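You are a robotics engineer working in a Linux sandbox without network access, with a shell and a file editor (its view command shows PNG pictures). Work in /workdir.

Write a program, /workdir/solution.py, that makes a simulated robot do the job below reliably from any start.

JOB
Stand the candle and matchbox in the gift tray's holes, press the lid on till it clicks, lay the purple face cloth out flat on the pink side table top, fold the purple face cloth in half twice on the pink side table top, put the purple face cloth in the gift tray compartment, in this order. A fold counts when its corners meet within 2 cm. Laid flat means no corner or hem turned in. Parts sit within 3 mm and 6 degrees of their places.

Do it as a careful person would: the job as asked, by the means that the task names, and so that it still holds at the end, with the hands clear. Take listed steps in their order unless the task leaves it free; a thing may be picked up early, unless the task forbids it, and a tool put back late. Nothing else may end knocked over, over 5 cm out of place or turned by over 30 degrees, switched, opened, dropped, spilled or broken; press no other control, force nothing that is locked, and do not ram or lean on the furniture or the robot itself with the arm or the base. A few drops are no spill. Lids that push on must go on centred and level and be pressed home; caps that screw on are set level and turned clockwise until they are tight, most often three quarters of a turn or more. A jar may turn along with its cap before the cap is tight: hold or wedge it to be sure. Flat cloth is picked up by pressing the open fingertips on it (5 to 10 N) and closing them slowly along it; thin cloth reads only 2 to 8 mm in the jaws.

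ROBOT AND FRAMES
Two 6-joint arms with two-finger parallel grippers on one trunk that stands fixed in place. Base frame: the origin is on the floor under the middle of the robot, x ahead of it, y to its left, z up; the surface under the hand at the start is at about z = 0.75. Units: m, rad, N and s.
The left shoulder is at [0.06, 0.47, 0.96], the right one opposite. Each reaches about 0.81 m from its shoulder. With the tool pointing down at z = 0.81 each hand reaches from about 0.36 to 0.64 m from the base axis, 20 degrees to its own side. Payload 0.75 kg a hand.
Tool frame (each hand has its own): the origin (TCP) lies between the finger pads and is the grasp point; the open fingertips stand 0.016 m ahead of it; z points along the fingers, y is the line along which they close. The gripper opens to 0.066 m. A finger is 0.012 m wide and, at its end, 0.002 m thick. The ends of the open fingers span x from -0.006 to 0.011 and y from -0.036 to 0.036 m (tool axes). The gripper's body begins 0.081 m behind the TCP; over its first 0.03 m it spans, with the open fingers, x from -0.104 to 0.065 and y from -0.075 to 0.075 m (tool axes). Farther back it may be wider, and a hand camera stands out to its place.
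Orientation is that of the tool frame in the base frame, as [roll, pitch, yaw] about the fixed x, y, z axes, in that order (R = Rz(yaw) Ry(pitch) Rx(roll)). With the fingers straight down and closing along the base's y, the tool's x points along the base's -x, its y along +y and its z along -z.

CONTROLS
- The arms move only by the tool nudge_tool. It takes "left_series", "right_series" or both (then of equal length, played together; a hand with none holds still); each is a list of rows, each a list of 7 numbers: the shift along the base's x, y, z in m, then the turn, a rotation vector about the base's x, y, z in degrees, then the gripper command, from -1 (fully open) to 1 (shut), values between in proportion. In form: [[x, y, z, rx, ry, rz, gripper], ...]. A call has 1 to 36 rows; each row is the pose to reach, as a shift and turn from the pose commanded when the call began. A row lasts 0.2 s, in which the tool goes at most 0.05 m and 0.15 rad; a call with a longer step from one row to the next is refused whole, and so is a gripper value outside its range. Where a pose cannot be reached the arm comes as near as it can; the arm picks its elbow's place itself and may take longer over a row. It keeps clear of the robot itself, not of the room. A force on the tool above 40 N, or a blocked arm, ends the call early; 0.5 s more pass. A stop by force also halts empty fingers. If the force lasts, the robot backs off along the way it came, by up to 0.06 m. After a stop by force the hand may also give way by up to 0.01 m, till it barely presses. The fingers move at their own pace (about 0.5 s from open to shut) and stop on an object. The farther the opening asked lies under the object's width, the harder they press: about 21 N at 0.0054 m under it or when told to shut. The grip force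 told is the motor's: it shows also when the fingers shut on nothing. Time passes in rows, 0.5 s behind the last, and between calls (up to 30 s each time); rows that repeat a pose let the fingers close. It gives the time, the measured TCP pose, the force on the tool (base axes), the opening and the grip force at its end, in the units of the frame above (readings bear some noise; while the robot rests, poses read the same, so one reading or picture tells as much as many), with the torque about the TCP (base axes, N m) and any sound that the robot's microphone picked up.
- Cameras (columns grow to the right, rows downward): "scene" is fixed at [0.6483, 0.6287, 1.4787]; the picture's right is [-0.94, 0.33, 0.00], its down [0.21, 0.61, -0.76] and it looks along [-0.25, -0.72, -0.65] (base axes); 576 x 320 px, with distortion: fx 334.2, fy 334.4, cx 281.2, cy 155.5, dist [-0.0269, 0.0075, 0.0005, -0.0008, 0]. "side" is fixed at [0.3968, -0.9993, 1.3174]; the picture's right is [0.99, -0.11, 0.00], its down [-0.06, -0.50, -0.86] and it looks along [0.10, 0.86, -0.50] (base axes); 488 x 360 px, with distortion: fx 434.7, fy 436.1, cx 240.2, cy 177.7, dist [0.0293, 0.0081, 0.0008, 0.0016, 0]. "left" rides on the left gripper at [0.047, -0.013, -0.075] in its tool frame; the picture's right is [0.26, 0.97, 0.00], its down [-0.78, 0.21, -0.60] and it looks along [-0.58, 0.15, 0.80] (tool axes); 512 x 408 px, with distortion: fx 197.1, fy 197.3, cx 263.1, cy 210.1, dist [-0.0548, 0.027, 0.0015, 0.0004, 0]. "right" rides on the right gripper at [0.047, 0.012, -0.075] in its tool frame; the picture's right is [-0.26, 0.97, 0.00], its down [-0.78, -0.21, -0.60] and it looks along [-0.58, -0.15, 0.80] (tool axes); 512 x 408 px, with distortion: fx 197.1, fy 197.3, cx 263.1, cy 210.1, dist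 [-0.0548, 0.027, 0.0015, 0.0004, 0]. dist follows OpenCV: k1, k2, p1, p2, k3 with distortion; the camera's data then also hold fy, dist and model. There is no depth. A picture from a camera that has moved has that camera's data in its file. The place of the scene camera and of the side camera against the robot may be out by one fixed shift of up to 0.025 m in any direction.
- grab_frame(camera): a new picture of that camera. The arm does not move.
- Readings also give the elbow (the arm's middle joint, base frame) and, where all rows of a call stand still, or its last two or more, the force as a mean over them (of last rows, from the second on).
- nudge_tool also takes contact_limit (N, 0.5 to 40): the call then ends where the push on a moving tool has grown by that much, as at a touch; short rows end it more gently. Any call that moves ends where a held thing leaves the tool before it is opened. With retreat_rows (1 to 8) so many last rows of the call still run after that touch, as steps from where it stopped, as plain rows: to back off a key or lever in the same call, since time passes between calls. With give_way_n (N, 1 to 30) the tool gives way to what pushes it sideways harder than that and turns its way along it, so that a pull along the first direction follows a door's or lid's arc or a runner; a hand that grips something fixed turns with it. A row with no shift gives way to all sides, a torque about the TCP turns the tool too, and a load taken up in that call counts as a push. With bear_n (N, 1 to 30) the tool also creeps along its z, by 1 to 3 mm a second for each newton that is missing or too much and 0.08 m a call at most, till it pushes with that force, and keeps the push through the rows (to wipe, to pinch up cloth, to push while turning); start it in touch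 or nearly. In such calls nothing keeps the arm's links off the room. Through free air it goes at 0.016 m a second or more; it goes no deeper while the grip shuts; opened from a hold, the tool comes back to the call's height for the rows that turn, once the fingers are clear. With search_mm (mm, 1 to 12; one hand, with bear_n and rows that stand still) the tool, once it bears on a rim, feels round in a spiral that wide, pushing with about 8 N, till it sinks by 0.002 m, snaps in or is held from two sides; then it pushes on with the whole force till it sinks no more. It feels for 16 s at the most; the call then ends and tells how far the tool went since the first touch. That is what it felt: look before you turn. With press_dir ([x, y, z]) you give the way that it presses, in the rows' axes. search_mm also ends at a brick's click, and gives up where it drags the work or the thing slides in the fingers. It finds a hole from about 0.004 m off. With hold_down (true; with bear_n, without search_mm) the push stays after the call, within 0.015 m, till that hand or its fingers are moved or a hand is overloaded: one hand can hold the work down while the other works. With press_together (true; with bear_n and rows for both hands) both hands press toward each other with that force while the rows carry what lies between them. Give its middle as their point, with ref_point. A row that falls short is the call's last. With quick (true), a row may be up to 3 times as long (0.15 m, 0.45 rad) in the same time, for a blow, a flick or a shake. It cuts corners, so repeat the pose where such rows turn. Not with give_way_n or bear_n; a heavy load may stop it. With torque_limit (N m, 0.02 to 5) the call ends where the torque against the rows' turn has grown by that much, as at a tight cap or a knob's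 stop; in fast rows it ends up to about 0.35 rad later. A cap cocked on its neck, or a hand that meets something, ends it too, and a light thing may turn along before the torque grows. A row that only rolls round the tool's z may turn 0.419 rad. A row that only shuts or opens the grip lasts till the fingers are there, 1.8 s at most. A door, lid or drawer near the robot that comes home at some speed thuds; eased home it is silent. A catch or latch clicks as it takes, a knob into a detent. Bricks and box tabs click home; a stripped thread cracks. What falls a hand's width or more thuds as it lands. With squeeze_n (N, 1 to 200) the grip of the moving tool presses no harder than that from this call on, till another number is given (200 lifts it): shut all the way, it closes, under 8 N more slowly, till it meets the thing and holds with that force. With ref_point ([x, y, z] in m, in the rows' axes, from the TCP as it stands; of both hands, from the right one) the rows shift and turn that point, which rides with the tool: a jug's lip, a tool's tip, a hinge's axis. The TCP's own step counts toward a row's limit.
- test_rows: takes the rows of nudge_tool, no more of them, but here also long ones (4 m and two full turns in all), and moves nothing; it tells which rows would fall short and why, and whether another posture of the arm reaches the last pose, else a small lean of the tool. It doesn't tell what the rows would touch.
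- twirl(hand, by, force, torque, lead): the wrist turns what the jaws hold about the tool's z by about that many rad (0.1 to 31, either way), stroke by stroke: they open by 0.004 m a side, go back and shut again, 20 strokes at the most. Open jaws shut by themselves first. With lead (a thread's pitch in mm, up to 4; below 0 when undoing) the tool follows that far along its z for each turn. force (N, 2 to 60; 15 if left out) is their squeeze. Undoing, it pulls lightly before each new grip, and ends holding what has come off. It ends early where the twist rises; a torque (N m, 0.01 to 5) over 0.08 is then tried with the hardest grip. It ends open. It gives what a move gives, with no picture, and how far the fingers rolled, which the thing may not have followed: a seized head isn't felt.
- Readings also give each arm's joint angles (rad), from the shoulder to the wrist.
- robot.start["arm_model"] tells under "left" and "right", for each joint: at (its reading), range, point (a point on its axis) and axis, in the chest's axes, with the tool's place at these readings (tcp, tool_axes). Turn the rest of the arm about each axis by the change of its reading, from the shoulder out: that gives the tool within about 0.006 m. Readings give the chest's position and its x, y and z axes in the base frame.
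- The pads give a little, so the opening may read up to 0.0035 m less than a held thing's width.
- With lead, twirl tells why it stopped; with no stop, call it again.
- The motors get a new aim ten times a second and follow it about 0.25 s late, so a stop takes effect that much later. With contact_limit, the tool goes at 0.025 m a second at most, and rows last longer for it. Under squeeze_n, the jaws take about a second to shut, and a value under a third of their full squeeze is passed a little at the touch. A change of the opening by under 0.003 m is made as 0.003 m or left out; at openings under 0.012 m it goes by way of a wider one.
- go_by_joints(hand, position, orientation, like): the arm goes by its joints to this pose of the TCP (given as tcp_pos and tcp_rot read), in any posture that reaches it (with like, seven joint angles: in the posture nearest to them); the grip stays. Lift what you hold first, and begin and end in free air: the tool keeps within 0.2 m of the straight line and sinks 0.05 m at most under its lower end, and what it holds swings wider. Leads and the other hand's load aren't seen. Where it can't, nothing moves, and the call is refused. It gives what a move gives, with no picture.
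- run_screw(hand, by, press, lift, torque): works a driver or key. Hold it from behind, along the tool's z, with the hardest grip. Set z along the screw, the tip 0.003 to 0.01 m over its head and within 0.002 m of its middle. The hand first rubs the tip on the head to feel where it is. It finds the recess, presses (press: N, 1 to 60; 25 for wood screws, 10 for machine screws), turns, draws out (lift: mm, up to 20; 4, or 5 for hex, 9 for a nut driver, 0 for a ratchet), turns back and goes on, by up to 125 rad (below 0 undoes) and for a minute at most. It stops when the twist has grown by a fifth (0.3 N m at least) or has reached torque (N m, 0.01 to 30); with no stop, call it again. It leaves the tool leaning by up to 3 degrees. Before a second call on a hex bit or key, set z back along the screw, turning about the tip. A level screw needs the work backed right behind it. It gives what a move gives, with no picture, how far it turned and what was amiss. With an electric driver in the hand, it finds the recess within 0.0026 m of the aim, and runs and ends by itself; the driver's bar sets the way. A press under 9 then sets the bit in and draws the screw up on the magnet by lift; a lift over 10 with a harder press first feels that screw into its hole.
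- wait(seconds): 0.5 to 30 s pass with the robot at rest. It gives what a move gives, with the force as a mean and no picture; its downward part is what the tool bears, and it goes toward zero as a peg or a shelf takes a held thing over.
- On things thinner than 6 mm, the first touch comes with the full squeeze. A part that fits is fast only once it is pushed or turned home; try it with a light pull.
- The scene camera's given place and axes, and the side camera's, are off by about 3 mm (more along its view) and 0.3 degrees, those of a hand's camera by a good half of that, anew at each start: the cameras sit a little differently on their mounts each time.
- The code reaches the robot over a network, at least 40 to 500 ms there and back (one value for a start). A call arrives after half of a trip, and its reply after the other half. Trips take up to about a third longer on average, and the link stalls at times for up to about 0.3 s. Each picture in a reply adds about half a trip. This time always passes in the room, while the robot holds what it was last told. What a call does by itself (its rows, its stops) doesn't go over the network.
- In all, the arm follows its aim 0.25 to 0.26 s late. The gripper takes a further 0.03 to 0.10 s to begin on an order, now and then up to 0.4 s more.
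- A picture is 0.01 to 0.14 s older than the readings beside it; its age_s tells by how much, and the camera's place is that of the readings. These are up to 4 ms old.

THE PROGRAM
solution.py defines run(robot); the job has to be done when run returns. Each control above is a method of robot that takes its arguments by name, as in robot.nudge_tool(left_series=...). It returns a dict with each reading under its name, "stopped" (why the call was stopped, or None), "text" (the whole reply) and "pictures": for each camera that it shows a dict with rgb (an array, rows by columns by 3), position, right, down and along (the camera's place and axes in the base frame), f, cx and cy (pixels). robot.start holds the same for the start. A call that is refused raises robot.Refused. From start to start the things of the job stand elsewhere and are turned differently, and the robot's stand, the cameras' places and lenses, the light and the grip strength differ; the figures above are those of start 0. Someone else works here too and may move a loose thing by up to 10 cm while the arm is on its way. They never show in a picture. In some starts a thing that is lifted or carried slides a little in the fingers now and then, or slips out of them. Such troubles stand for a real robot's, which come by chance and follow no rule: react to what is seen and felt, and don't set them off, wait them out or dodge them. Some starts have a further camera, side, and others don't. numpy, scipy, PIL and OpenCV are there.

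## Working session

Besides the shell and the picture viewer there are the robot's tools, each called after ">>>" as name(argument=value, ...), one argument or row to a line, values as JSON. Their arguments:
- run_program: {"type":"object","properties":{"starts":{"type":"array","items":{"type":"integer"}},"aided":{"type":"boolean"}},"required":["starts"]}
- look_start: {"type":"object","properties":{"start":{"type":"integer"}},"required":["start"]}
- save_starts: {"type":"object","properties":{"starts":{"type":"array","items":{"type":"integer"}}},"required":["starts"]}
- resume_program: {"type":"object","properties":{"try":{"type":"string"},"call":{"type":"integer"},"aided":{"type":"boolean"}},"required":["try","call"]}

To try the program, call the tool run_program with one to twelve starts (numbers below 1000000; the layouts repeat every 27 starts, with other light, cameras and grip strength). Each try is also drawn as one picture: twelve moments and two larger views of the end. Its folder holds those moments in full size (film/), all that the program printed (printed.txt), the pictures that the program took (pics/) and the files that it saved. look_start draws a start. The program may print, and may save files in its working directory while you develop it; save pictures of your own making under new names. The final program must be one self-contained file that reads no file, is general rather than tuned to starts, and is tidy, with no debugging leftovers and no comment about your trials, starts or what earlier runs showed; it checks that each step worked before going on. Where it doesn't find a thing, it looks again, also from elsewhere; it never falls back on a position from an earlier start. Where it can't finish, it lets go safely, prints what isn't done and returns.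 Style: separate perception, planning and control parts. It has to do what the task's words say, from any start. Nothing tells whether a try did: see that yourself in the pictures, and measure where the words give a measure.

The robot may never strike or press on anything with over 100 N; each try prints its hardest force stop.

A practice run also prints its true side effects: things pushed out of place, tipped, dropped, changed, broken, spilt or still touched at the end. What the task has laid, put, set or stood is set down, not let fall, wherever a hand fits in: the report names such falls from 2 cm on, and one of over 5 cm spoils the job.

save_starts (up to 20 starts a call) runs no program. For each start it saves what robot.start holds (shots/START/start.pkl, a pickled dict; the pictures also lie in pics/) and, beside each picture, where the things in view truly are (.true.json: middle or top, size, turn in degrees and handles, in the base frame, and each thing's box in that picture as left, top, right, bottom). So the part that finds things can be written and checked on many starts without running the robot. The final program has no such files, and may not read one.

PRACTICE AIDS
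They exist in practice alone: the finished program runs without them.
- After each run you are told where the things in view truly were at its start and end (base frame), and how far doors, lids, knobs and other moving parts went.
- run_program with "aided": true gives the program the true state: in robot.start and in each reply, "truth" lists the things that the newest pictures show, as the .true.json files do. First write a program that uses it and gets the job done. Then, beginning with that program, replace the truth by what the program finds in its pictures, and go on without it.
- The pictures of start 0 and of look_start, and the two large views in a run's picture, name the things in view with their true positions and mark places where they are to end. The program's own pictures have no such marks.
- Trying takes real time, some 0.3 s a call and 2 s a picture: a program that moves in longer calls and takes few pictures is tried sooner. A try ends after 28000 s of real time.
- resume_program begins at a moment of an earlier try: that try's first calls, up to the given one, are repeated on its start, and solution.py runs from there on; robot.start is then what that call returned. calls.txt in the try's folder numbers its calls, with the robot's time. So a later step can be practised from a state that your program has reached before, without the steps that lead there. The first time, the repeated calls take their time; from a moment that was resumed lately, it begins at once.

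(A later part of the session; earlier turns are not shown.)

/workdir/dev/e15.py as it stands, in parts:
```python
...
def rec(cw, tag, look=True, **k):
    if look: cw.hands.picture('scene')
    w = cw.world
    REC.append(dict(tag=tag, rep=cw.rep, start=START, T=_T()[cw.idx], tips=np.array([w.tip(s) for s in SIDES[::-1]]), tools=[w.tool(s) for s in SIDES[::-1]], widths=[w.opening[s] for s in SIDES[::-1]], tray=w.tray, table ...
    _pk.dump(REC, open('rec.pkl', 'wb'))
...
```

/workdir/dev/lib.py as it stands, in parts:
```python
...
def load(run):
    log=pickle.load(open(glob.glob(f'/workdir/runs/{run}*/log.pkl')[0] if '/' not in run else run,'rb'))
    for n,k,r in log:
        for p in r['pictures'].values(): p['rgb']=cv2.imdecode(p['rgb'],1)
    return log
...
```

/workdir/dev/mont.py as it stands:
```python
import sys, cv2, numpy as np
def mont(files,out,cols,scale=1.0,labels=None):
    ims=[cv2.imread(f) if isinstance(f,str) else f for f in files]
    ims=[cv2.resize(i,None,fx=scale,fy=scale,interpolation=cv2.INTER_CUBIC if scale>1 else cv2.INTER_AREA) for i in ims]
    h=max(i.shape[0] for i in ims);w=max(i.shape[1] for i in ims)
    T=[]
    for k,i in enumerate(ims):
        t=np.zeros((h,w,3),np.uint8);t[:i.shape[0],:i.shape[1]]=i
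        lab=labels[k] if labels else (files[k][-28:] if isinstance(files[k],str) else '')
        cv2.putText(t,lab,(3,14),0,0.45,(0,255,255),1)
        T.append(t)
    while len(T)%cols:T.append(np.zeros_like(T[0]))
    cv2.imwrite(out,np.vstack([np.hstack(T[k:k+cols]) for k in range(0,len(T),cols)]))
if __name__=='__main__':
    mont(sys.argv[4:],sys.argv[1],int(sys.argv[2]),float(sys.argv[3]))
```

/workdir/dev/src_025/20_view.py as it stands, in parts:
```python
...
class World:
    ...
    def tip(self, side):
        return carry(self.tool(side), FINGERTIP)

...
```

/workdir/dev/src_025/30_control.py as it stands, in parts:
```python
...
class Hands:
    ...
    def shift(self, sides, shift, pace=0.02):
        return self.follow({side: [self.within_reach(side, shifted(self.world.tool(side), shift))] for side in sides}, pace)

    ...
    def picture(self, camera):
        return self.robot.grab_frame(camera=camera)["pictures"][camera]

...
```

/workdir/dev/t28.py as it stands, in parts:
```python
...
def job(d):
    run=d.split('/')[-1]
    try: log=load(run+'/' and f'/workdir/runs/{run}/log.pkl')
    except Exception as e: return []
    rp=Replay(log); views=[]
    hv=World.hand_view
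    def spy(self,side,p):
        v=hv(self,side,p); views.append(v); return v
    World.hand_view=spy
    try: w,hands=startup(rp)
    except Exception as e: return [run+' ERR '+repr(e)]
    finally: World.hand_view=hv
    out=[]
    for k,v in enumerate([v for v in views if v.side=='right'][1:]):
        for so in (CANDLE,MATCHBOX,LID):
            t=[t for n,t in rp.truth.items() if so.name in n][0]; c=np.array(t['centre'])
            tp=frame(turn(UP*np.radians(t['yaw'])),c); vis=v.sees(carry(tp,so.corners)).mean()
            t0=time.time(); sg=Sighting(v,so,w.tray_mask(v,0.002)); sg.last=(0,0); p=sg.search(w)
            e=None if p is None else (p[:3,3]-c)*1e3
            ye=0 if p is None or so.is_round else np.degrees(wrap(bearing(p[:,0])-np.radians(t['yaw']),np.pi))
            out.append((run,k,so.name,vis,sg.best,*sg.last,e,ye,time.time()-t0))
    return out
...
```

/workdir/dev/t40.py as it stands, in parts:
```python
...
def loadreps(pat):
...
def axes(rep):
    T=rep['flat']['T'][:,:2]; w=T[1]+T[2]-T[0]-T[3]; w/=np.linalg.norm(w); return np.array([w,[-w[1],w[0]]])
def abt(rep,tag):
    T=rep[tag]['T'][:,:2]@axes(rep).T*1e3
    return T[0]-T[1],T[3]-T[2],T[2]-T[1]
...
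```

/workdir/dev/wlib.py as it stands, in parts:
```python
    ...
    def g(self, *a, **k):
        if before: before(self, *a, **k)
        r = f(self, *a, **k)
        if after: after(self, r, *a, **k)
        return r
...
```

```bash
cd /workdir; cat > dev/t43.py <<'EOF'
exec(open('dev/t40.py').read().split("if __name__")[0])
reps=[r for r in loadreps(sys.argv[1]) if 'pack' in r and 'pack lifted' in r]
for r in reps:
    f=r['flat']; d=np.r_[abt(r,'pack')]-np.r_[abt(r,'slide')]; d0=np.r_[abt(r,'slide')]-np.r_[abt(r,'second')]; dl=np.r_[abt(r,'pack lifted')]-np.r_[abt(r,'slide')]
    ax=axes(r); g=lambda P: np.asarray(P)[...,:2]@ax.T*1e3
    sp=g(r['pack lifted']['spots'][0])-g(r['slide']['T'])
    print('%d.%d'%(f['start'],f['rep']),'step %d share %.1f w %4.1f'%(f['step']*1e3,f['share'],r['pack lifted']['widths'][0]*1e3),'slide',' '.join('%3.0f'%v for v in d0),'| spot',' '.join('%3.0f'%v for v in sp[:,1]),'| zlift',' '.join('%3.0f'%v for v in (r['pack lifted']['T'][:,2]-.75)*1e3),'| pack',' '.join('%4.0f'%v for v in d),'z',' '.join('%3.0f'%v for v in (r['pack']['T'][:,2]-.75)*1e3))
EOF
python3 dev/t43.py '026*'
```

```text
54.0 step 22 share 0.7 w  7.9 slide  -1   0  -1   0  -0   0 | spot  52  42  47  51 | zlift  39  27  54  51 | pack   -2   -2   -2   -1   -1   -3 z  12   8  25  15
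54.1 step 14 share 0.7 w  8.5 slide  -0  -0  -0   0   0  -0 | spot  46  41  51  54 | zlift  31  27  75  46 | pack    2   -8   -4    4    5   -5 z   8   8  20  13
54.2 step 22 share 0.7 w  9.9 slide  -0   0   1  -1  -0   1 | spot  54  44  47  49 | zlift  19  14  61  35 | pack   -6   -3   -1    1   -5   -8 z   8   8  30  15
54.3 step 22 share 0.5 w  8.4 slide   1  -1   1   0   2  -1 | spot  36  28  36  48 | zlift  34  12  45  44 | pack    4    0   -3   -2    6    1 z  13   8  24  11
55.0 step 22 share 0.5 w  7.7 slide  -1   1  -0   0   1   1 | spot  29  27  34  47 | zlift  15   7  34  37 | pack   40 -163   -5   -0   45 -170 z   8  15  17  10
55.1 step 14 share 0.7 w 10.7 slide   2  -0   1   1  -1   0 | spot  52  43  30  43 | zlift  26  23  61  58 | pack   -2   -2   -5    0    4   -1 z   9   8  35  17
55.2 step 22 share 0.7 w  8.0 slide   1  -1   3   2  -2  -3 | spot  38  34  19  46 | zlift  37  28  49  38 | pack   -2   -8    0   10   -4  -19 z  13   8  25  14
55.3 step 22 share 0.7 w  8.2 slide   0   0  -0  -0  -1  -0 | spot  42  37  34  42 | zlift  25  19  55  46 | pack   -6   -9   -5   -5   -2  -10 z   9   8  29  21
56.0 step 22 share 0.7 w 11.2 slide   1   0   0   0  -0   0 | spot  42  44  37  48 | zlift  39  16  54  51 | pack   -1   -4   -6   -4    4    6 z  13   8  28  22
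56.1 step 14 share 0.5 w  8.1 slide  -1  -0  -2  -1  -0   0 | spot  45  35  45  48 | zlift  13   7  50  19 | pack    0   -9   -4    2    3  -10 z   8   8  20  13
56.2 step 14 share 0.5 w 11.0 slide  -0  -0  -0   0   0  -0 | spot  50  52  45  49 | zlift  29   3  67  37 | pack    0   -5   -9  -10    5    6 z  13   8  25  19
56.3 step 14 share 0.7 w 10.8 slide  -0  -0  -1  -1   1  -0 | spot  50  50  42  54 | zlift  35  25  65  45 | pack   -3   -2   -4   -2    1   -0 z  13   8  27  16
56.4 step 22 share 0.5 w  8.1 slide   1  -0  -1   0   1  -0 | spot  45  41  42  53 | zlift  17  12  48  28 | pack    4   -3   -4    0    6   -2 z  12   8  28  16
57.0 step 22 share 0.5 w 11.6 slide  -1   2  -2  -1   1   2 | spot  56  57  44  52 | zlift  41  21  56  39 | pack   -2   -7   -8   -0    9   -1 z  18  13  28  18
57.1 step 22 share 0.5 w 10.0 slide   1  -1  -0   1   1  -1 | spot  42  32  35  45 | zlift  19   7  51  25 | pack   43  -44   -3   -1   44  -46 z   8   7  31  13
57.2 step 22 share 0.5 w  8.8 slide   0  -1   1   0  -0  -0 | spot  39  31  29  42 | zlift  43   6  54  50 | pack    2   -2   -5   -0    4    1 z  16  10  28  23
58.0 step 22 share 0.7 w  8.4 slide  -0  -0   0  -1  -0  -0 | spot  52  43  48  54 | zlift  34  20  51  43 | pack    0   -6   -3    2    2   -7 z   8   8  25  17
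58.1 step 22 share 0.7 w  9.0 slide   0  -2  -2  -2   0  -1 | spot  37  35  34  51 | zlift  15  14  48  48 | pack   18  -15   -4    2   25  -21 z   9   7  27  20
58.2 step 22 share 0.5 w 10.8 slide  -1   1  -1   0   0   1 | spot  57  53  45  55 | zlift  35   3  51  42 | pack   -0   -2   -1   -2    2    2 z  14   8  28  21
58.3 step 22 share 0.7 w 10.5 slide   0  -1  -0   0   0  -1 | spot  47  39  41  51 | zlift  28  11  53  36 | pack    0   -4   -5   -1    5   -3 z  11   8  31  15
58.4 step 22 share 0.5 w 12.6 slide  -1  -0   0  -1  -1   1 | spot  48  47  49  55 | zlift  35  26  60  44 | pack    1   -5   -4   -7    7    6 z  17  11  33  23
59.0 step 22 share 0.5 w  8.9 slide   1   1   3   3   1  -5 | spot  40  33  35  53 | zlift  36  16  57  55 | pack   -5   -8   -7    3    8   -5 z  12   8  31  21
59.1 step 14 share 0.5 w 11.3 slide   0   0   1  -0   0   0 | spot  47  41  41  55 | zlift  34  13  57  37 | pack   -0   -1   -4   -6    2    9 z  13   8  26  17
59.2 step 22 share 0.5 w 11.3 slide   0   0   2   0  -1   1 | spot  37  33  31  45 | zlift  29  20  44  34 | pack    0   -4   -4   -1    2   -2 z  13   8  30  16
59.3 step 22 share 0.5 w  8.1 slide   1  -0  -1   0   1  -0 | spot  49  47  41  53 | zlift  26  14  47  45 | pack    3   -7   -5   -1    5   -7 z  12   8  28  21
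60.0 step 14 share 0.5 w  9.1 slide  -1  -0   0   0  -1  -0 | spot  46  35  41  51 | zlift  33  22  65  65 | pack   -1   -4   -6   -2    7   -4 z  13   8  24  19
60.1 step 22 share 0.5 w  8.8 slide  -1  -1  -1  -1   0   0 | spot  50  46  44  52 | zlift   9  12  49  41 | pack    5   -6   -4   -2    2   -8 z   8   8  30  18
60.2 step 22 share 0.7 w 11.5 slide  -1   1  -2  -1   2   1 | spot  59  55  41  54 | zlift  42  30  56  56 | pack    2    2   -2   -1    5    4 z  14  10  29  16
60.3 step 22 share 0.7 w  8.8 slide  -1  -2   2  -1   0  -2 | spot  23  23  34  47 | zlift  29  11  51  32 | pack    6   -4   -8    1    9   -2 z  18  10  25   8
60.4 step 14 share 0.7 w  9.8 slide  -1   0  -1   0  -0  -0 | spot  49  38  41  52 | zlift  26  18  60  56 | pack    2   -3   -6   -3   10   -2 z   8   8  23  15
62.0 step 14 share 0.7 w 10.6 slide  -1   1   0  -2   1   2 | spot  30  44  48  59 | zlift  34  34  66  26 | pack   -4  -10   -3   -3   -2   -5 z  14   8  24   8
62.3 step 22 share 0.7 w 10.6 slide  -1   0  -1   0   0   0 | spot  41  41  49  50 | zlift  38  23  61  41 | pack   -1   -7   -5   -5    2   -6 z  12   9  21  11
62.5 step 22 share 0.7 w  6.8 slide   0   0  -1   1   1  -1 | spot  43  40  42  51 | zlift  42  12  67  45 | pack   20 -152   -4    3   21 -161 z   8  18  19   8
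65.0 step 22 share 0.5 w 10.4 slide   0   0  -1  -1   1   1 | spot  46  42  46  46 | zlift  20  13  49  36 | pack   -1   -8   -2   -4    3    4 z  13  10  25  21
65.1 step 14 share 0.5 w 10.9 slide  -2   1  -0   0  -1  -0 | spot  54  47  49  47 | zlift  34  12  64  49 | pack   -3   -8   -2   -2   -5   -3 z   8   8  22  16
65.2 step 14 share 0.7 w 10.4 slide   1   1   1   0  -0   1 | spot  49  49  52  50 | zlift  32  22  67  56 | pack   -1  -10   -3   -5    5    3 z   9   8  25  12
66.0 step 22 share 0.5 w 13.9 slide   0  -0   0   0  -0  -0 | spot  44  40  44  56 | zlift  33  20  63  38 | pack    6  -10   -7   -4   10   -6 z  15   8  31  16
66.1 step 22 share 0.5 w  8.7 slide   0  -1   1  -1  -1  -0 | spot  56  50  48  57 | zlift  28  20  65  65 | pack    5  -13   -5   -2   13  -10 z  16   8  25  22
66.2 step 22 share 0.7 w 11.6 slide   0  -0  -2  -1   2   1 | spot  49  46  39  49 | zlift  38  27  55  44 | pack   -7   -8   -2   -1   -7  -10 z  12   8  31  16
```

```bash
cd /workdir; grep -n -i "pack\|stow\|crease" dev/e*.py dev/?lib.py | cut -c1-260 | head -50; ls runs | awk -F_ '{print $1}' | uniq -c | tr '\n' ' '
```

```text
dev/e10.py:14:def corner_pack(cw, box, depth, tilt, goal_centre, floor):
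dev/e10.py:35:    corner_pack(cw, order(cw, o.box()), 0.05, 0.024, w.in_tray(COMPARTMENT)[:2], TRAY_FLOOR)
dev/e10.py:36:    o = cw.survey(); cw.dev_survey(o, 'packed'); both(cw, 'packed')
dev/e11.py:22:def edge_pack(cw, box, depth, tilt, share, high=0.06):
dev/e11.py:44:    edge_pack(cw, order(cw, o.box()), 0.052, 0.018, 0.6)
dev/e11.py:45:    o = cw.survey(); cw.dev_survey(o, 'packed'); both(cw, 'packed')
dev/e12.py:8:        cw.PACK_STEP, cw.PACK_SHARE = rng.choice([0.014, 0.02]), rng.choice([0.55, 0.75])
dev/e12.py:17:        cw.snapping = 1; cw.pack(order(cw, o.box())); o = cw.survey(4); cw.dev_survey(o, 'packed')
dev/e12.py:18:        note('R PACK', cw.PACK_STEP, cw.PACK_SHARE, rel(cw), spread4(), 'at', np.int32((np.array(truth('cloth')['centre'][:2]) - w.in_tray(COMPARTMENT)[:2]) * 1e3))
dev/e14.py:3:    for side, k in ((('right', 1), ('left', 2)) if layers == 2 else (('right', 1),) if s.stage == 'pack' else (('right', 1), ('left', 1))):
dev/e15.py:8:def _staged(): return CW and getattr(CW[0], 'stage', '') in ('first', 'second', 'pack')
dev/e15.py:19:        cw.SHARE2, cw.RELEASE, cw.PACK_STEP, cw.PACK_SHARE = rng.choice([0.5, 0.6]), rng.choice([0.046, 0.058]), rng.choice([0.014, 0.022]), rng.choice([0.5, 0.7])
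dev/e15.py:20:        rec(cw, 'flat', False, box=corners, aim1=cw.AIM1, aim2=cw.AIM2, share2=cw.SHARE2, release=cw.RELEASE, step=cw.PACK_STEP, share=cw.PACK_SHARE, open=truth('cloth')['lies_open'])
dev/e15.py:27:        cw.pack(box); box = cw.folded_corners(4); rec(cw, 'pack', False, box=box)
dev/e8.py:7:    note(cw.pack(order(cw, o.box()))); o = cw.survey(); cw.dev_survey(o, 'packed'); cw.dev_stage('packed')
dev/e9.py:34:    cw.PACK = ('edge', 'centre')[START // 2 % 2]; note('PACK', cw.PACK, cw.pack(order(cw, o.box())))
dev/e9.py:35:    o = cw.survey(); cw.dev_survey(o, 'packed'); cw.dev_stage('packed')
dev/wlib.py:23:    DATA.append((tag, [dict(rgb=cv2.imencode('.png', v.rgb)[1], pose=v.pose, focal=v.focal, centre=v.centre, dist=v.distortion, hidden=np.packbits(v.hidden)) for v in views], np.array(cw.near),
dev/wlib.py:49:for _n in ('first_fold', 'second_fold', 'slide', 'pack'):
dev/wlib.py:51:spy(ClothWork, 'pick_up', lambda s, r, pinches, *a: note('R w' if getattr(s, 'stage', '') == 'pack' else 'PINCH', r, mm([s.world.opening[p.side] for p in pinches], 1)))
dev/wlib.py:54:spy(ClothWork, 'stow', lambda s, r: note('R at', mm(np.array((truth('cloth') or dict(centre=[0, 0]))['centre'][:2]) - s.world.in_tray(COMPARTMENT)[:2]), s.hands.robot.n))
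dev/xlib.py:22:    DATA.append((tag, [dict(rgb=cv2.imencode('.png', v.rgb)[1], pose=v.pose, focal=v.focal, centre=v.centre, dist=v.distortion, hidden=np.packbits(v.hidden)) for v in views], np.array(near), c))
      1 003       3 004       3 005       3 006       6 007       2 008       2 009       3 010       4 011       1 012       1 013       1 014       6 015       1 016      12 017       1 018       1 019       1 020       6 021       3 022       4 023       4 024       4 025      10 026 
```

```bash
cd /workdir; cat > dev/t44.py <<'EOF'
exec(open('dev/t40.py').read().split("if __name__")[0])
reps=[r for r in loadreps(sys.argv[1]) if 'second low' in r and 'second' in r]
rows=[]
print('spot-c3,c2 ; w ; Blift; e3 ; B2+e3 ; dA ; tip-end ; c2-tip(low) ; c2 release ; c1 shift(low) c1 release ; T-aim; share')
for r in reps:
    ax=axes(r); f=lambda P: np.asarray(P)[...,:2]@ax.T*1e3
    T0,Tl,Tw,T1=[f(r[k]['T']) for k in ('first','second lifted','second low','second')]
    spot=f(r['second lifted']['spots'][0]); end=f(r['second aim']['ends'][0]); tipw=f(r['second low']['tips'][1])
    e3=T0[3]-T0[2]; B=T1[3]-T1[2]; aim=r['flat']['aim2']*1e3; aim=np.array([aim[1],-aim[0]])
    row=np.r_[spot-T0[2], r['second lifted']['widths'][1]*1e3, e3, B-e3*[1,-1], T1[0]-T1[1]-T0[0]+T0[1], tipw-end, end-Tw[1]-aim,Tw[2]-tipw, T1[2]-Tw[2], Tw[1]-T0[1], T1[1]-Tw[1], T1[2]-T1[1]-aim, r['flat']['share2']*10]
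    rows.append(row); print('%d.%d'%(r['flat']['start'],r['flat']['rep']),' '.join('%4.0f'%v for v in row))
rows=np.array(rows)
print('     spot-c2     w     e3      B-e3m      dA      tip-end   end-c1-aim c2-tip   c2rel     c1shift   c1rel     T-aim')
print('mean',' '.join('%4.0f'%v for v in rows.mean(0)))
print('std ',' '.join('%4.1f'%v for v in rows.std(0)))
for s in (5,6): print(s,'  ',' '.join('%4.0f'%v for v in rows[rows[:,-1]==s].mean(0))); print(s,'  ',' '.join('%4.1f'%v for v in rows[rows[:,-1]==s].std(0)))
EOF
python3 dev/t44.py '026*'
```

```text
spot-c3,c2 ; w ; Blift; e3 ; B2+e3 ; dA ; tip-end ; c2-tip(low) ; c2 release ; c1 shift(low) c1 release ; T-aim; share
54.0  -66  -43    6    3  -19    5  -23    5   -2    5   -2  -72   42   50   31   15  -71   -0   -1   -1   -8   -1    7    5
54.1  -61  -46    6  -16  -16    1  -19    0   -1    1   -3  -67   44   49   33   23  -73    1   -1    6   -6   -0    7    6
54.2  -72  -41    6   -0  -19    3  -20    1    1    8   -5  -76   43   60   32   11  -81   -1   -2   -0  -13    3    2    5
54.3  -75  -40    7   -3   -9   -1  -21    3    0    2   -2  -75   40   60   14    8  -50   -4    8   -2   -4   -4    7    5
54.4  -44  -43    6   22  -15    0  -18   -1   -0    3   -1  -59   48   36   16    4  -57    5    6    1   -5  -17   11    6
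55.0  -71  -43    7   -3   -7    0  -20    5   -1    3   -2  -66   45   57   27    9  -68   -4   -4   -1   -7    5    9    5
55.1  -53  -47   10   -1   -8   18  -22    4    1    3   -3  -57   34   28   21   12  -40   -1   -1   -1   -8  -14   20    6
55.2  -60  -46    7   -6   -9   -3  -38    6   -0    2   -1  -58   43   41   17   22  -44   -2   -3    4   -9    3   24    6
55.3  -64  -51    8    3  -13    6  -21   -0   -0    1   -2  -73   34   50   23   17  -52    0    0    0  -10   -5   14    5
56.0  -66  -37    6   10  -10   -1  -20    2   -2    6   -3  -74   50   43   15   16  -53    3   -1   -2   -6   -8   16    5
56.1  -66  -37    6   11  -14    0  -15    2    0   -1    0  -74   36   42   25   29  -59   -0    5    3   -6   -7    8    5
56.2  -70  -41    6    2  -15    7  -19    0    0    3   -2  -74   46   56   27   17  -62    0   -1    2   -7   -1   16    5
56.3  -73  -39    6   -1   -7    3  -18    4   -0    5   -1  -76   49   59   26   17  -57    1   -0    3   -5    1   22    5
56.4  -68  -37    7   -3  -12    6  -23    2   -0    2   -2  -65   46   55   19   10  -58    0    6    1   -5    1   10    5
57.0  -72  -43    7   -4  -17   11  -24   -1   -6    3   -4  -74   43   47   23   19  -50   -4   -8    0   -7   -5   19    5
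57.1  -66  -44    6    3   -9    2  -20    2    3    3   -1  -73   37   59   28    3  -63    0   -3    0  -10   -8   12    5
57.2  -56  -47    7    3   -9    3  -23    2    0    1   -4  -60   48   44   25    8  -60   -4  -11   -1   -7   -6   17    6
58.0  -62  -40    6    7   -9    9  -13    1    0    1   -1  -75   38   44   20   22  -59   -0    3    6   -4  -14    3    5
58.1  -41  -40    6   16  -12    2  -27    1    0    4   -3  -46   46   20    8   34  -40    1    4    7   -1    5   12    6
58.2  -73  -37    6  -10  -11    4  -22    6   -0    5   -4  -74   53   53   32   20  -75    2   -8    4   -9    1   14    5
58.3  -72  -39    6   -9  -19    9  -29    6    1    2   -2  -70   46   62   17    5  -57   -1   -2    1   -5   -2    9    5
58.4  -66  -37    6   -1   -5   11  -10   10   -2    3   -3  -75   45   42   28   18  -66    4    0   -2   -6  -10   10    5
59.0  -56  -40    5   -3  -11    9  -32    3    0    0   -1  -54   40   27   15   13  -48   -0    4   -1   -5  -13   11    6
59.1  -74  -40    6   -4   -7    1  -21    4   -0    2   -2  -76   50   67   21    5  -57   -1   -7   -0   -5   -2   17    5
59.2  -72  -40    6   -5  -10    2  -25    5    0    3   -2  -69   50   65   16    3  -48   -2   -3   -1   -3    2   18    5
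59.3  -53  -45    6    1  -10    2  -22    4    1    4   -1  -66   39   39   32   21  -64    0    5    1   -7   -4   13    6
60.0  -49  -48    9    5  -11    1  -21    0   -0    4   -2  -60   36   38   29   14  -63    0   -4   -2   -8   -1    8    6
60.1  -68  -45    7    4  -12    1  -19    2    1    2   -1  -66   39   55   36   19  -65   -1   -4    5   -7    6   16    5
60.2  -54  -48   10   -3  -15   13  -27    5   -1    2   -3  -60   42   26   30   22  -52   -1   -5    2   -9  -12   27    6
60.3  -67  -44    8   -3   -5   -1  -17    4   -1    4   -1  -72   49   39   28   24  -88    2   -3   -1  -11   -4   -0    5
60.4  -55  -44    6    1  -13    2  -24    6    1    1   -2  -57   41   45   27   12  -63   -1   -7    2   -6   -2    8    6
62.0  -66  -34    7  -18  -10    4  -18    9   -5   -1    1  -47   60   49   18    5  -73   -7  -13    0   -6    7   12    6
62.3  -56  -36    7   -6  -17   16  -18    9   -1    1   -2  -54   55   42   19    2  -69   -6   -5    1   -7  -10   10    6
62.5  -62  -34    7   -9  -28   15  -38    3    1    5   -7  -58   58   48   15    1  -63    0  -12    0  -13   -4   16    6
65.0  -49  -42    6   -8  -17    6  -16    0   -2    2   -1  -55   40   30   28   20  -62    0   -5   -1   -4   -3   10    6
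65.1  -49  -38    6    5  -18   -4  -16    2    0    2   -1  -59   34   35   33   20  -67    0  -11   -1  -10   -1    9    6
65.2  -40  -39    7   12  -15    1  -12    1   -2    5   -2  -54   44   27   24   14  -66   -1   -1    2   -9  -10    9    6
66.0  -50  -40    7    8   -7    0  -19    3   -1    4   -3  -62   48   38   25   10  -62    4    0   -1   -6   -9   14    6
66.1  -51  -40    7   10  -12   -2  -20   -1    1    2   -4  -61   48   36   27   12  -69    3   -1   -3   -9   -8   11    6
66.2  -68  -42    7    2  -13    4  -23   -3    2    1   -2  -71   41   56   23   21  -52    2   -7   12   -2   -5   13    5
66.3  -47  -46    8   -0   -6   -2  -14    4   -2    2    1  -53   43   29   25   15  -83    4    4   -3  -10   -4   -5    6
     spot-c2     w     e3      B-e3m      dA      tip-end   end-c1-aim c2-tip   c2rel     c1shift   c1rel     T-aim
mean  -61  -42    7    0  -12    4  -21    3   -0    3   -2  -65   44   45   24   14  -61   -0   -2    1   -7   -4   12    5
std   9.8  4.0  1.0  7.8  4.6  5.2  5.7  2.8  1.6  1.8  1.5  8.7  6.0 11.7  6.4  7.6 10.6  2.5  5.1  3.0  2.6  5.8  6.1  0.5
5     -69  -41    6   -0  -11    4  -20    3   -0    3   -2  -72   44   53   24   15  -61   -0   -2    1   -7   -3   12    5
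5     3.5  3.3  0.7  5.3  4.3  3.7  4.0  2.8  1.7  1.9  1.2  3.4  5.0  7.8  6.1  7.1 10.3  2.1  4.2  3.3  2.7  4.9  5.7  0.0
6     -53  -42    7    1  -13    4  -22    3   -0    2   -2  -57   45   36   23   14  -61   -0   -3    1   -7   -5   12    6
6     6.5  4.4  1.3  9.8  4.9  6.5  7.0  2.9  1.4  1.5  1.7  5.1  6.8  8.2  6.7  8.0 11.0  2.9  5.8  2.6  2.6  6.3  6.5  0.0
```

```bash
cd /workdir; cat dev/t39.py; cat dev/lib.py | head -80; python3 dev/t39.py '026_start5[68]' 'close s'
```

```text
"""close-ups with the true corners"""
exec(open('/workdir/dev/lib.py').read()); ims=[]
for tag,vs,near,c in load_data(sys.argv[1]):
    if sys.argv[2] in tag:
        v=unpack(vs)[0]; T=np.array(c['own_corners'])[c['idx']]
        P=c['tray']@invert(on_table(*c['true_tray']['centre'][:2],np.radians(c['true_tray']['yaw']+90))) if 0 else np.eye(4)
        uv=v.project(carry(P,T)); k=[0,1] if 'first right' in tag else [2,3] if 'first left' in tag else [0,1,2,3]
        im=bgr(v,3); im=np.uint8(np.clip(im*1.5,0,255))
        for j in k: cv2.putText(im,str(j),tuple(np.int32(uv[j]*3)+[3,-3]),0,0.4,(0,255,255),1); cv2.circle(im,tuple(np.int32(uv[j]*3)),2,(0,255,255),-1)
        im=crop(im,uv[k].mean(0)*3,200); cv2.putText(im,tag,(4,14),0,0.45,(255,255,255),1); ims.append(im)
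mont(ims[:16],'dev/m.png',4,1)
import sys,glob,json,pickle,time
for _f in sorted(glob.glob('/workdir/dev/src/*.py')): exec(compile(open(_f).read(),_f,'exec'))
np.set_printoptions(precision=2,suppress=True,linewidth=200)
sys.path.insert(0,'/workdir/dev')
from mont import mont
def load(run):
    log=pickle.load(open(glob.glob(f'/workdir/runs/{run}*/log.pkl')[0] if '/' not in run else run,'rb'))
    for n,k,r in log:
        for p in r['pictures'].values(): p['rgb']=cv2.imdecode(p['rgb'],1)
    return log
class Replay:
    """Feeds a run's logged replies to a program."""
    class Refused(Exception): pass
    class End(Exception): pass
    def __init__(s,log,hook=None):
        s.log=log; s.n=0; s.start=log[0][2]; s.truth={}; s._t(s.start)
    def _t(s,r):
        for t in r.get('truth',[]) or []: s.truth[t['name']]=t
    def __getattr__(s,name):
        def call(**kw):
            s.n+=1
            if s.n>=len(s.log) or s.log[s.n][0]!=name: raise Replay.End(f'{s.n} {name}')
            s._t(s.log[s.n][2]); return s.log[s.n][2]
        return call
def bgr(v,scale=1):
    return cv2.resize(np.ascontiguousarray(v.rgb[...,::-1]),None,fx=scale,fy=scale,interpolation=cv2.INTER_CUBIC)
def draw(im,uv,col,scale=1,closed=True,dots=False):
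    P=np.round(((np.asarray(uv)+0.5)*scale-0.5)*16).astype(np.int32)
    if dots:
        for p in P: cv2.circle(im,tuple(map(int,p)),16,col,-1,cv2.LINE_AA,4)
    else: cv2.polylines(im,[P],closed,col,1,cv2.LINE_AA,4)
def crop(im,c,r):
    c=np.round(c).astype(int); p=cv2.copyMakeBorder(im,r,r,r,r,cv2.BORDER_CONSTANT)
    c=np.clip(c,0,[im.shape[1]-1,im.shape[0]-1])
    return p[c[1]:c[1]+2*r,c[0]:c[0]+2*r].copy()
def plan_image(views,near,reach=0.25,cell=0.001,height=0.004):
    """Rectified picture, x up and y to the left; returns it and a function from plan to pixels."""
    span=np.arange(reach,-reach,-cell); X,Y=np.meshgrid(near[0]+span,near[1]+span,indexing='ij')
    grid=at_height(np.stack([X,Y],-1),height); im=np.zeros(X.shape+(3,),np.uint8)
    for v in views:
        uv=v.project(grid).astype(np.float32); seen=sample(v.hidden,uv,outside=1)==0
        im[seen]=cv2.remap(np.ascontiguousarray(v.rgb[...,::-1]),uv[...,0],uv[...,1],cv2.INTER_CUBIC)[seen]
    return im,lambda p:((np.array(near[:2])+reach-np.asarray(p)[...,:2])/cell)[...,::-1]
def show_outline(views,o,near,true=None,reach=0.22,cell=0.00125):
    im,f=plan_image(views,near,reach,cell)
    if o.area:
        for c in o.corners:
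            col=(0,255,0) if c.doubt<3.5 else (0,255,255) if c.doubt<5.5 else (0,0,255)
            draw(im,f(np.array([c.point+unit(c.runs[0])*0.02,c.point,c.point+unit(c.runs[1])*0.02])),col,closed=False)
            cv2.putText(im,'%.1f'%c.doubt,tuple(np.int32(f(c.point-c.inward*0.018))+[-10,4]),0,0.4,col,1)
    if true is not None:
        for k,p in enumerate(true): cv2.circle(im,tuple(np.int32(np.round(f(p)))),3,(255,255,255),1); cv2.putText(im,str(k),tuple(np.int32(f(p))+[4,-4]),0,0.35,(255,255,255),1)
    return im
def load_data(pattern):
    out=[]
    for f in sorted(glob.glob(f'/workdir/runs/{pattern}/data.pkl')):
        for i,(tag,vs,near,c) in enumerate(pickle.load(open(f,'rb'))):
            out.append((f.split('/')[-2].replace('_start','s')+f' {i} {tag}',vs,near,c))
    return out
def unpack(vs):
    out=[]
    for d in vs:
        P=d['pose']; v=View(dict(rgb=cv2.imdecode(d['rgb'],1),right=P[:3,0],down=P[:3,1],along=P[:3,2],position=P[:3,3],f=d['focal'][0],fy=d['focal'][1],cx=d['centre'][0],cy=d['centre'][1],dist=d['dist']))
        v.hidden=np.unpackbits(d['hidden'])[:v.hidden.size].reshape(v.hidden.shape)>0; out.append(v)
    return out
```

View /workdir/dev/m.png

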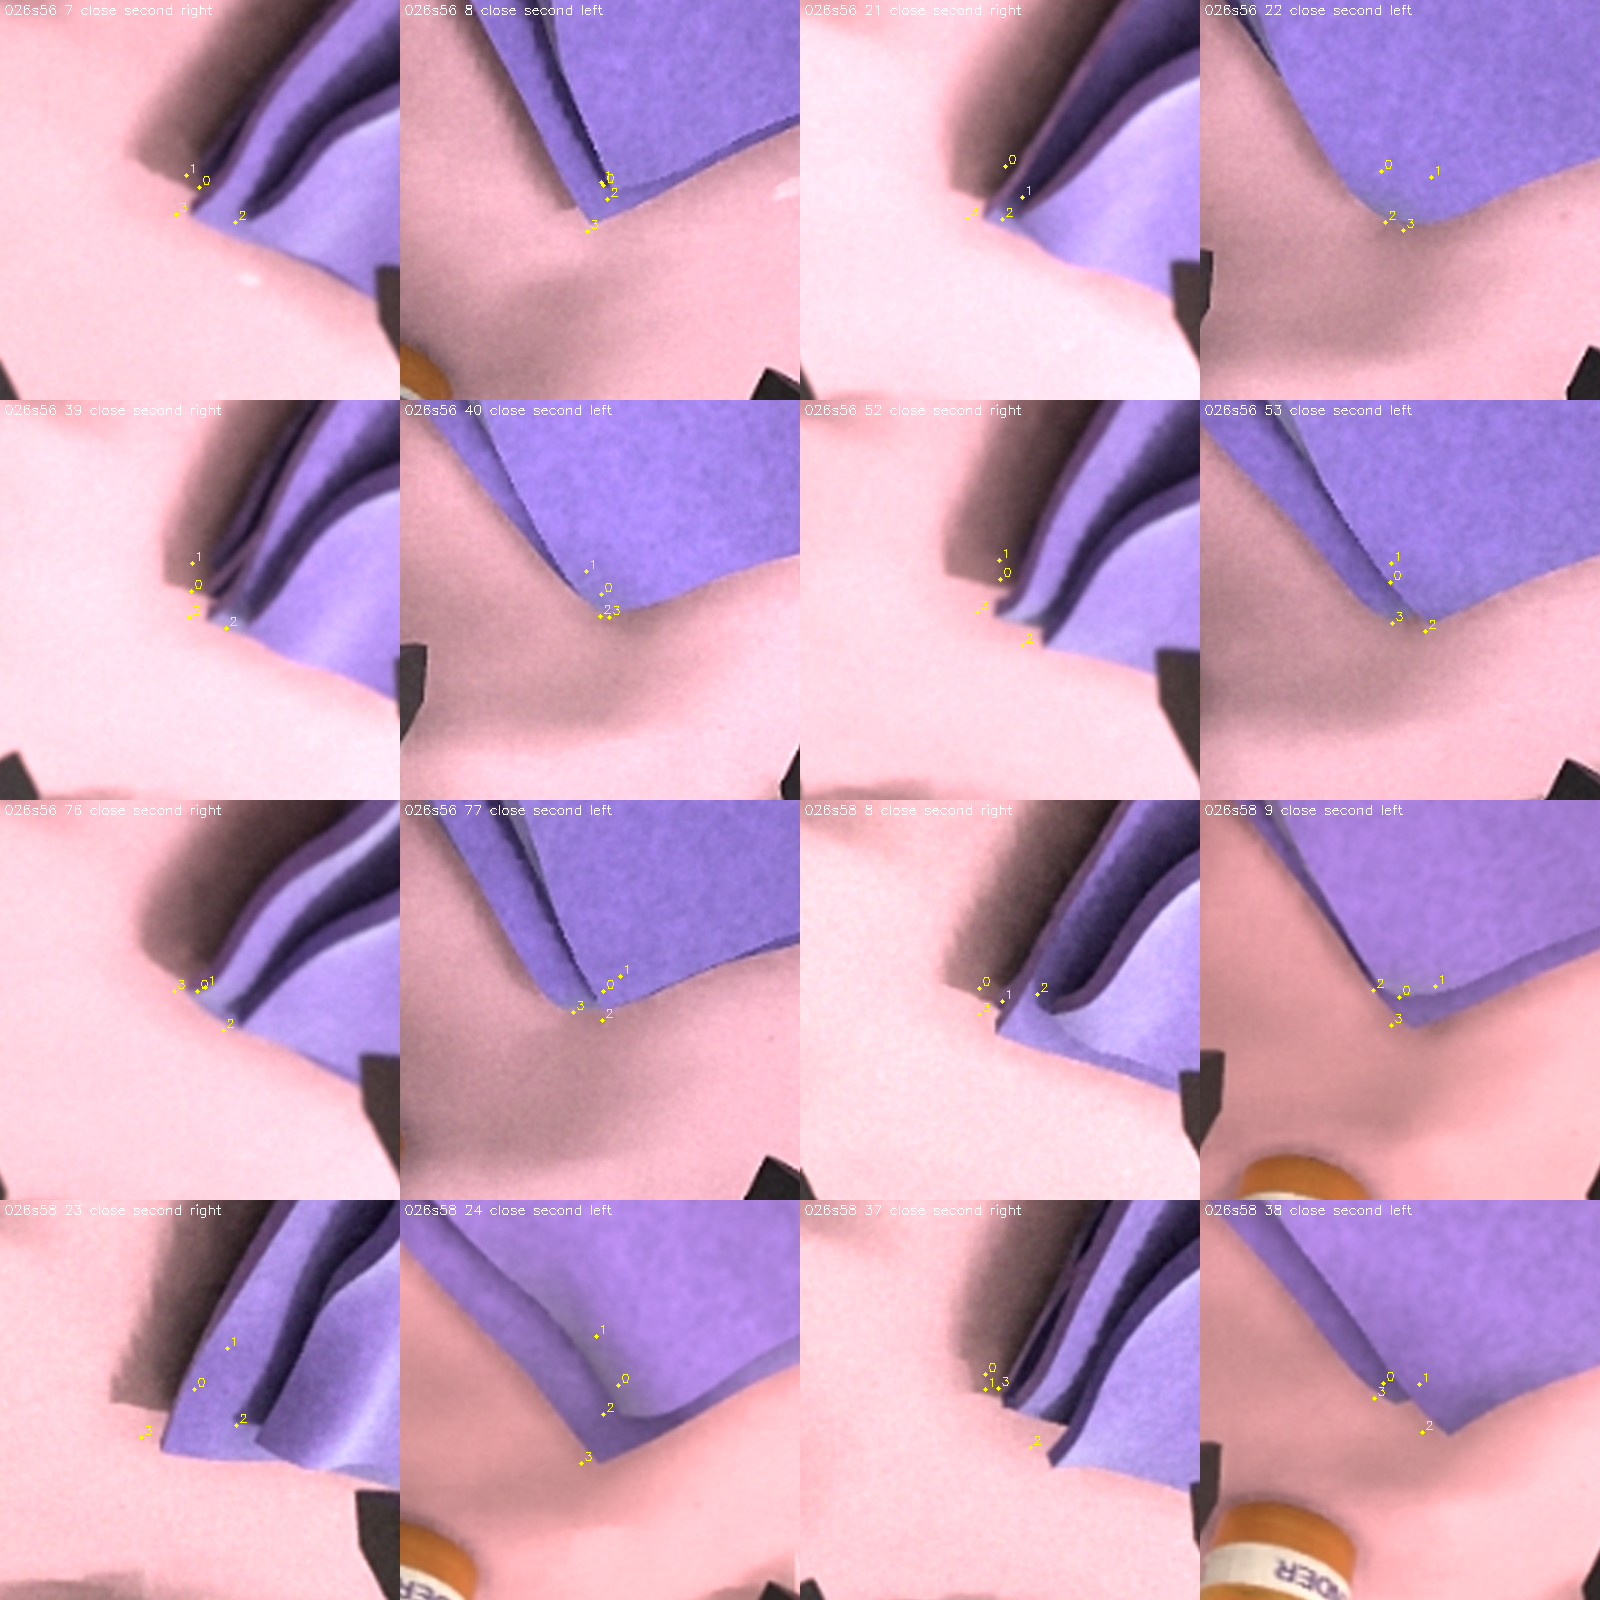

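```bash
cd /workdir; cat > dev/t45.py <<'EOF'
exec(open('dev/t40.py').read().split("if __name__")[0])
reps=[r for r in loadreps(sys.argv[1]) if 'first low' in r and 'first' in r]
for r in reps:
    ax=axes(r); f=lambda P: np.r_[np.asarray(P)[:2]@ax.T,P[2]]*1e3
    s='%d.%d'%(r['flat']['start'],r['flat']['rep'])
    for h,(n,fa) in enumerate(((0,1),(3,2))):
        L,W,E=r['first lifted'],r['first low'],r['first']
        lean=np.degrees(np.arcsin(W['tools'][h][:2,2]@ax.T))
        s+=' | w%2.0f lift '%(L['widths'][h]*1e3)+' '.join('%3.0f'%v for v in f(L['T'][n]-L['tips'][h]))+' far '+' '.join('%3.0f'%v for v in f(L['T'][fa]-r['flat']['T'][fa])[:2])+' low '+' '.join('%3.0f'%v for v in f(W['T'][n]-W['tips'][h]))+' tz%2.0f'%((W['tips'][h][2]-.75)*1e3)+' ln %3.0f %3.0f'%tuple(lean)+' end '+' '.join('%3.0f'%v for v in f(E['T'][n]-W['tips'][h]))
    print(s,'%d'%(r['flat']['release']*1e3))
EOF
python3 dev/t45.py '026*' | head -34
```

```text
54.0 | w 6 lift   4  -9  -3 far -11  -1 low   4  -8  -2 tz 7 ln  18  19 end  28  -4  18 | w 4 lift   4   5   0 far  -9   2 low   4   5   0 tz 7 ln   1  -0 end  33   5  12 46
54.1 | w 4 lift   6  -5  14 far  -6  -2 low  -2 -13  12 tz13 ln  22  25 end  41  -8  -4 | w 2 lift   5   4   6 far  -7   2 low   4   5   7 tz 5 ln   1  -0 end  21   1   8 58
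54.2 | w 6 lift   3 -11  -1 far  -8   1 low   4 -11  -4 tz 9 ln  19  22 end  41  -8   8 | w 3 lift   5   4   3 far  -6   3 low   4   5   4 tz 7 ln   1  -0 end  34   4  13 58
54.3 | w 6 lift   5 -11  -3 far  -5   3 low   5 -10  -5 tz10 ln  17  21 end  39 -11   7 | w 5 lift   4   4   3 far  -8   3 low   4   4   4 tz16 ln   1  -1 end  41   5   2 46
54.4 | w 5 lift   6 -12   5 far -13  -4 low   4 -16  -1 tz16 ln  18  57 end  35 -16  -2 | w 6 lift   6  -0  20 far  -6  -1 low   5   1  21 tz 7 ln   1  -0 end  48   3  -4 46
55.0 | w 4 lift  -2  -9  -1 far  -9  -1 low  -2 -10  -4 tz10 ln  20  24 end  34  -7  11 | w 4 lift   0  10   0 far  -9   4 low  -1   8  -2 tz 9 ln   1  -0 end  32  11   9 58
55.1 | w 4 lift  -1 -18   4 far  -5   0 low  -3 -18  -3 tz 9 ln  23  23 end  40 -13  12 | w 4 lift   0  11  -0 far  -8   4 low   1  10  -1 tz 7 ln   1  -0 end  29  15  14 58
55.2 | w 4 lift  -1 -13  -1 far  -5   0 low  -1 -12  -5 tz12 ln  24  25 end  33  -9  10 | w 4 lift   2   9   0 far -10   5 low  -0   7  -0 tz 7 ln  -0  -0 end  30  10  12 58
55.3 | w 4 lift  -0  -6  11 far  -4   1 low  -5 -11   8 tz18 ln  24  27 end  53  -9  -2 | w 4 lift   3   7   1 far  -6   3 low  -0   6  -1 tz10 ln  -0  -0 end  27   7  11 46
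56.0 | w 6 lift   2   1   5 far -15  -3 low   2   1   3 tz12 ln  14  25 end  37 -11   6 | w 5 lift   3   6   1 far -10  -0 low   2   5   0 tz 8 ln   1   0 end  37   7  11 46
56.1 | w 6 lift   3  -6   6 far -10  -1 low   2 -10   0 tz11 ln  19  23 end  43 -10   6 | w 5 lift   3   7   3 far  -9   2 low   3   7   2 tz 7 ln   1  -1 end  37   7   7 46
56.2 | w 4 lift   3   5  17 far  -6  -0 low  -4  -4  14 tz10 ln  21  23 end  41  -3   0 | w 4 lift   5   2  -1 far -10   5 low   3   2  -2 tz 8 ln   1  -1 end  33   5  12 58
56.3 | w 5 lift   3  -9   3 far  -5   0 low   2 -10  -5 tz12 ln  21  22 end  36  -8   9 | w 4 lift   4   7  -0 far -10   6 low   5   5  -2 tz15 ln   1  -1 end  36   9   4 46
56.4 | w 4 lift   5 -12  14 far  -4   1 low  -0 -18   8 tz 9 ln  21  22 end  37  -6  -1 | w 3 lift   5   0   4 far  -9   3 low   4  -0   4 tz 9 ln   1  -1 end  32   3  14 58
57.0 | w 4 lift   1  -7  -0 far   1  -0 low   1  -3  -3 tz12 ln  30  23 end  38   5   7 | w 6 lift  -1   7   0 far  -8   5 low  -2   7  -2 tz 8 ln   1  -0 end  30   4  11 58
57.1 | w 4 lift   1  -9   1 far  -5   1 low   1  -6  -5 tz11 ln  20  21 end  35  -7   9 | w 4 lift   0  -4  10 far -10   4 low  -0  -4  10 tz 8 ln   1  -0 end  31   9  10 46
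57.2 | w 4 lift   1  -8  -0 far  -2   2 low   1  -6  -5 tz11 ln  19  22 end  34  -4   8 | w 4 lift   0   9  -1 far  -6   3 low  -0  10  -2 tz 8 ln   0  -0 end  32  10   9 58
58.0 | w 4 lift   1 -10  -0 far  -3   2 low  -1 -12  -1 tz10 ln  18  21 end  34  -6   6 | w 5 lift   2   5  -0 far  -9   3 low   1   3  -1 tz 7 ln  -0  -0 end  32   5  12 46
58.1 | w 4 lift   1   0  16 far  -4   1 low  -7  -9  15 tz 8 ln  20  22 end  59  -3  -5 | w 2 lift   4  -7  27 far  -8   4 low   2  -8  28 tz 7 ln   1  -0 end  39   5   0 58
58.2 | w 4 lift  -0 -13  -1 far  -4  -1 low  -1 -14  -4 tz10 ln  23  21 end  32  -7  13 | w 4 lift   2   3   1 far  -4   3 low  -0   3   0 tz13 ln   1  -1 end  31   3   7 58
58.3 | w 5 lift   1  -9  -1 far -11  -2 low  -1 -11  -2 tz 8 ln  20  22 end  31  -7  13 | w 5 lift   3   5  -1 far -10   3 low   1   5   1 tz 6 ln   1  -1 end  28   2  21 58
58.4 | w 6 lift  -0  -9  -0 far  -5   3 low  -2 -11  -2 tz12 ln  20  23 end  36  -8  14 | w 4 lift   3   2  -1 far -11   5 low  -1   2  -1 tz 7 ln   1  -0 end  29   7  12 58
59.0 | w 4 lift  -0  -9   1 far -10  -2 low  -2  -8  -1 tz 6 ln  15  17 end  31  -6  13 | w 4 lift  -1   6   0 far  -7   3 low   0   7   0 tz 8 ln   1  -0 end  31   7  10 58
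59.1 | w 4 lift  -0 -11   0 far   1   2 low  -0 -10  -5 tz12 ln  21  22 end  34 -15   6 | w 4 lift   2   6  -1 far  -7   3 low   0   6  -1 tz16 ln   1  -1 end  36   6   5 46
59.2 | w 4 lift   2  -2  -3 far -10  -2 low  -0  -1  -5 tz11 ln  12  26 end  23  -6  12 | w 6 lift   0   7  -1 far  -8   2 low   1   7  -1 tz 7 ln   1  -1 end  32   4  15 46
59.3 | w 5 lift   1  -6  20 far  -2  -3 low -10 -15  13 tz13 ln  28  23 end  43 -13   4 | w 4 lift   0   5   1 far  -5   8 low  -0   6  -1 tz 8 ln   1  -1 end  29   8  11 58
60.0 | w 7 lift  -3 -10   2 far  -3   2 low  -4  -8  -1 tz17 ln  17  20 end  57  -1  -4 | w 3 lift  -1   3  16 far  -8   2 low  -1   5  17 tz 8 ln   1  -0 end  34  11   1 58
60.1 | w 6 lift  -1  -0  16 far  -4  -1 low -10  -5  14 tz11 ln  24  23 end  47  -5  -0 | w 6 lift  -3   6   2 far  -5   2 low  -3   8   0 tz 7 ln   1  -1 end  30   8  11 58
60.2 | w 5 lift  -1  -6  -0 far  -4   2 low  -2  -6  -4 tz20 ln  26  19 end  41  -2   2 | w 5 lift  -2   6   1 far -10   5 low  -2   7  -0 tz 6 ln   1  -0 end  27  10  13 58
60.3 | w 4 lift  -1 -10  -1 far  -3  -0 low  -2  -8  -5 tz14 ln  16  21 end  25  -7   6 | w 4 lift  -2   8   2 far  -4   2 low  -2  10   3 tz 6 ln   1  -0 end  32  11   7 46
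60.4 | w 5 lift  -1  -8  -1 far  -2   1 low  -1  -6  -4 tz 9 ln  19  19 end  31  -2  13 | w 2 lift  -0   2  26 far  -8   4 low  -1   4  26 tz 6 ln   1  -0 end  32   3   3 46
62.0 | w 5 lift   2  -8  -3 far -13  -6 low  -0  -7  -3 tz10 ln  15  26 end  19 -19  14 | w 5 lift   4   5  -1 far   2  -3 low  -0   0  -5 tz16 ln   9 -36 end  26   3   7 58
62.1 | w 4 lift   3  -6  -4 far  -4  -1 low  -1  -5  -5 tz12 ln  16  26 end  26  -4  11 | w 3 lift   2  -5   0 far  -2   2 low   4 -11  -1 tz14 ln  16 -30 end  29   4   0 58
62.2 | w 5 lift  -0  -4  -4 far  -9  -1 low  -1  -2  -4 tz11 ln  21  21 end  23   6  17 | w 5 lift   5   0  -5 far  -9   3 low   2  -7  -7 tz13 ln  18 -28 end  33  -6  13 58
```

```bash
cd /workdir; cat > dev/t46.py <<'EOF'
exec(open('/workdir/dev/lib.py').read())
ims=[]
for run,reps in (('026_start58',(0,1,2)),('026_start60',(0,1,3)),('026_start55',(1,3))):
    R=pickle.load(open(f'runs/{run}/rec.pkl','rb')); log=load(f'runs/{run}/log.pkl')
    for r in R:
        if r['tag']==sys.argv[1] and r['rep'] in reps:
            n=r['n']
            k=[i for i in range(n,n-6,-1) if log[i][0]=='grab_frame'][:2]
            for i in k[::-1]:
                for c,p in log[i][2]['pictures'].items():
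                    if c!='scene':
                        im=np.ascontiguousarray(p['rgb'][...,::-1]); cv2.putText(im,f"{run[-2:]}.{r['rep']} {c}",(4,14),0,0.5,(255,255,255),1); ims.append(im)
mont(ims[:16],'dev/m.png',4,0.8)
EOF
python3 dev/t46.py 'first aim'
```

```text
(no output)
```

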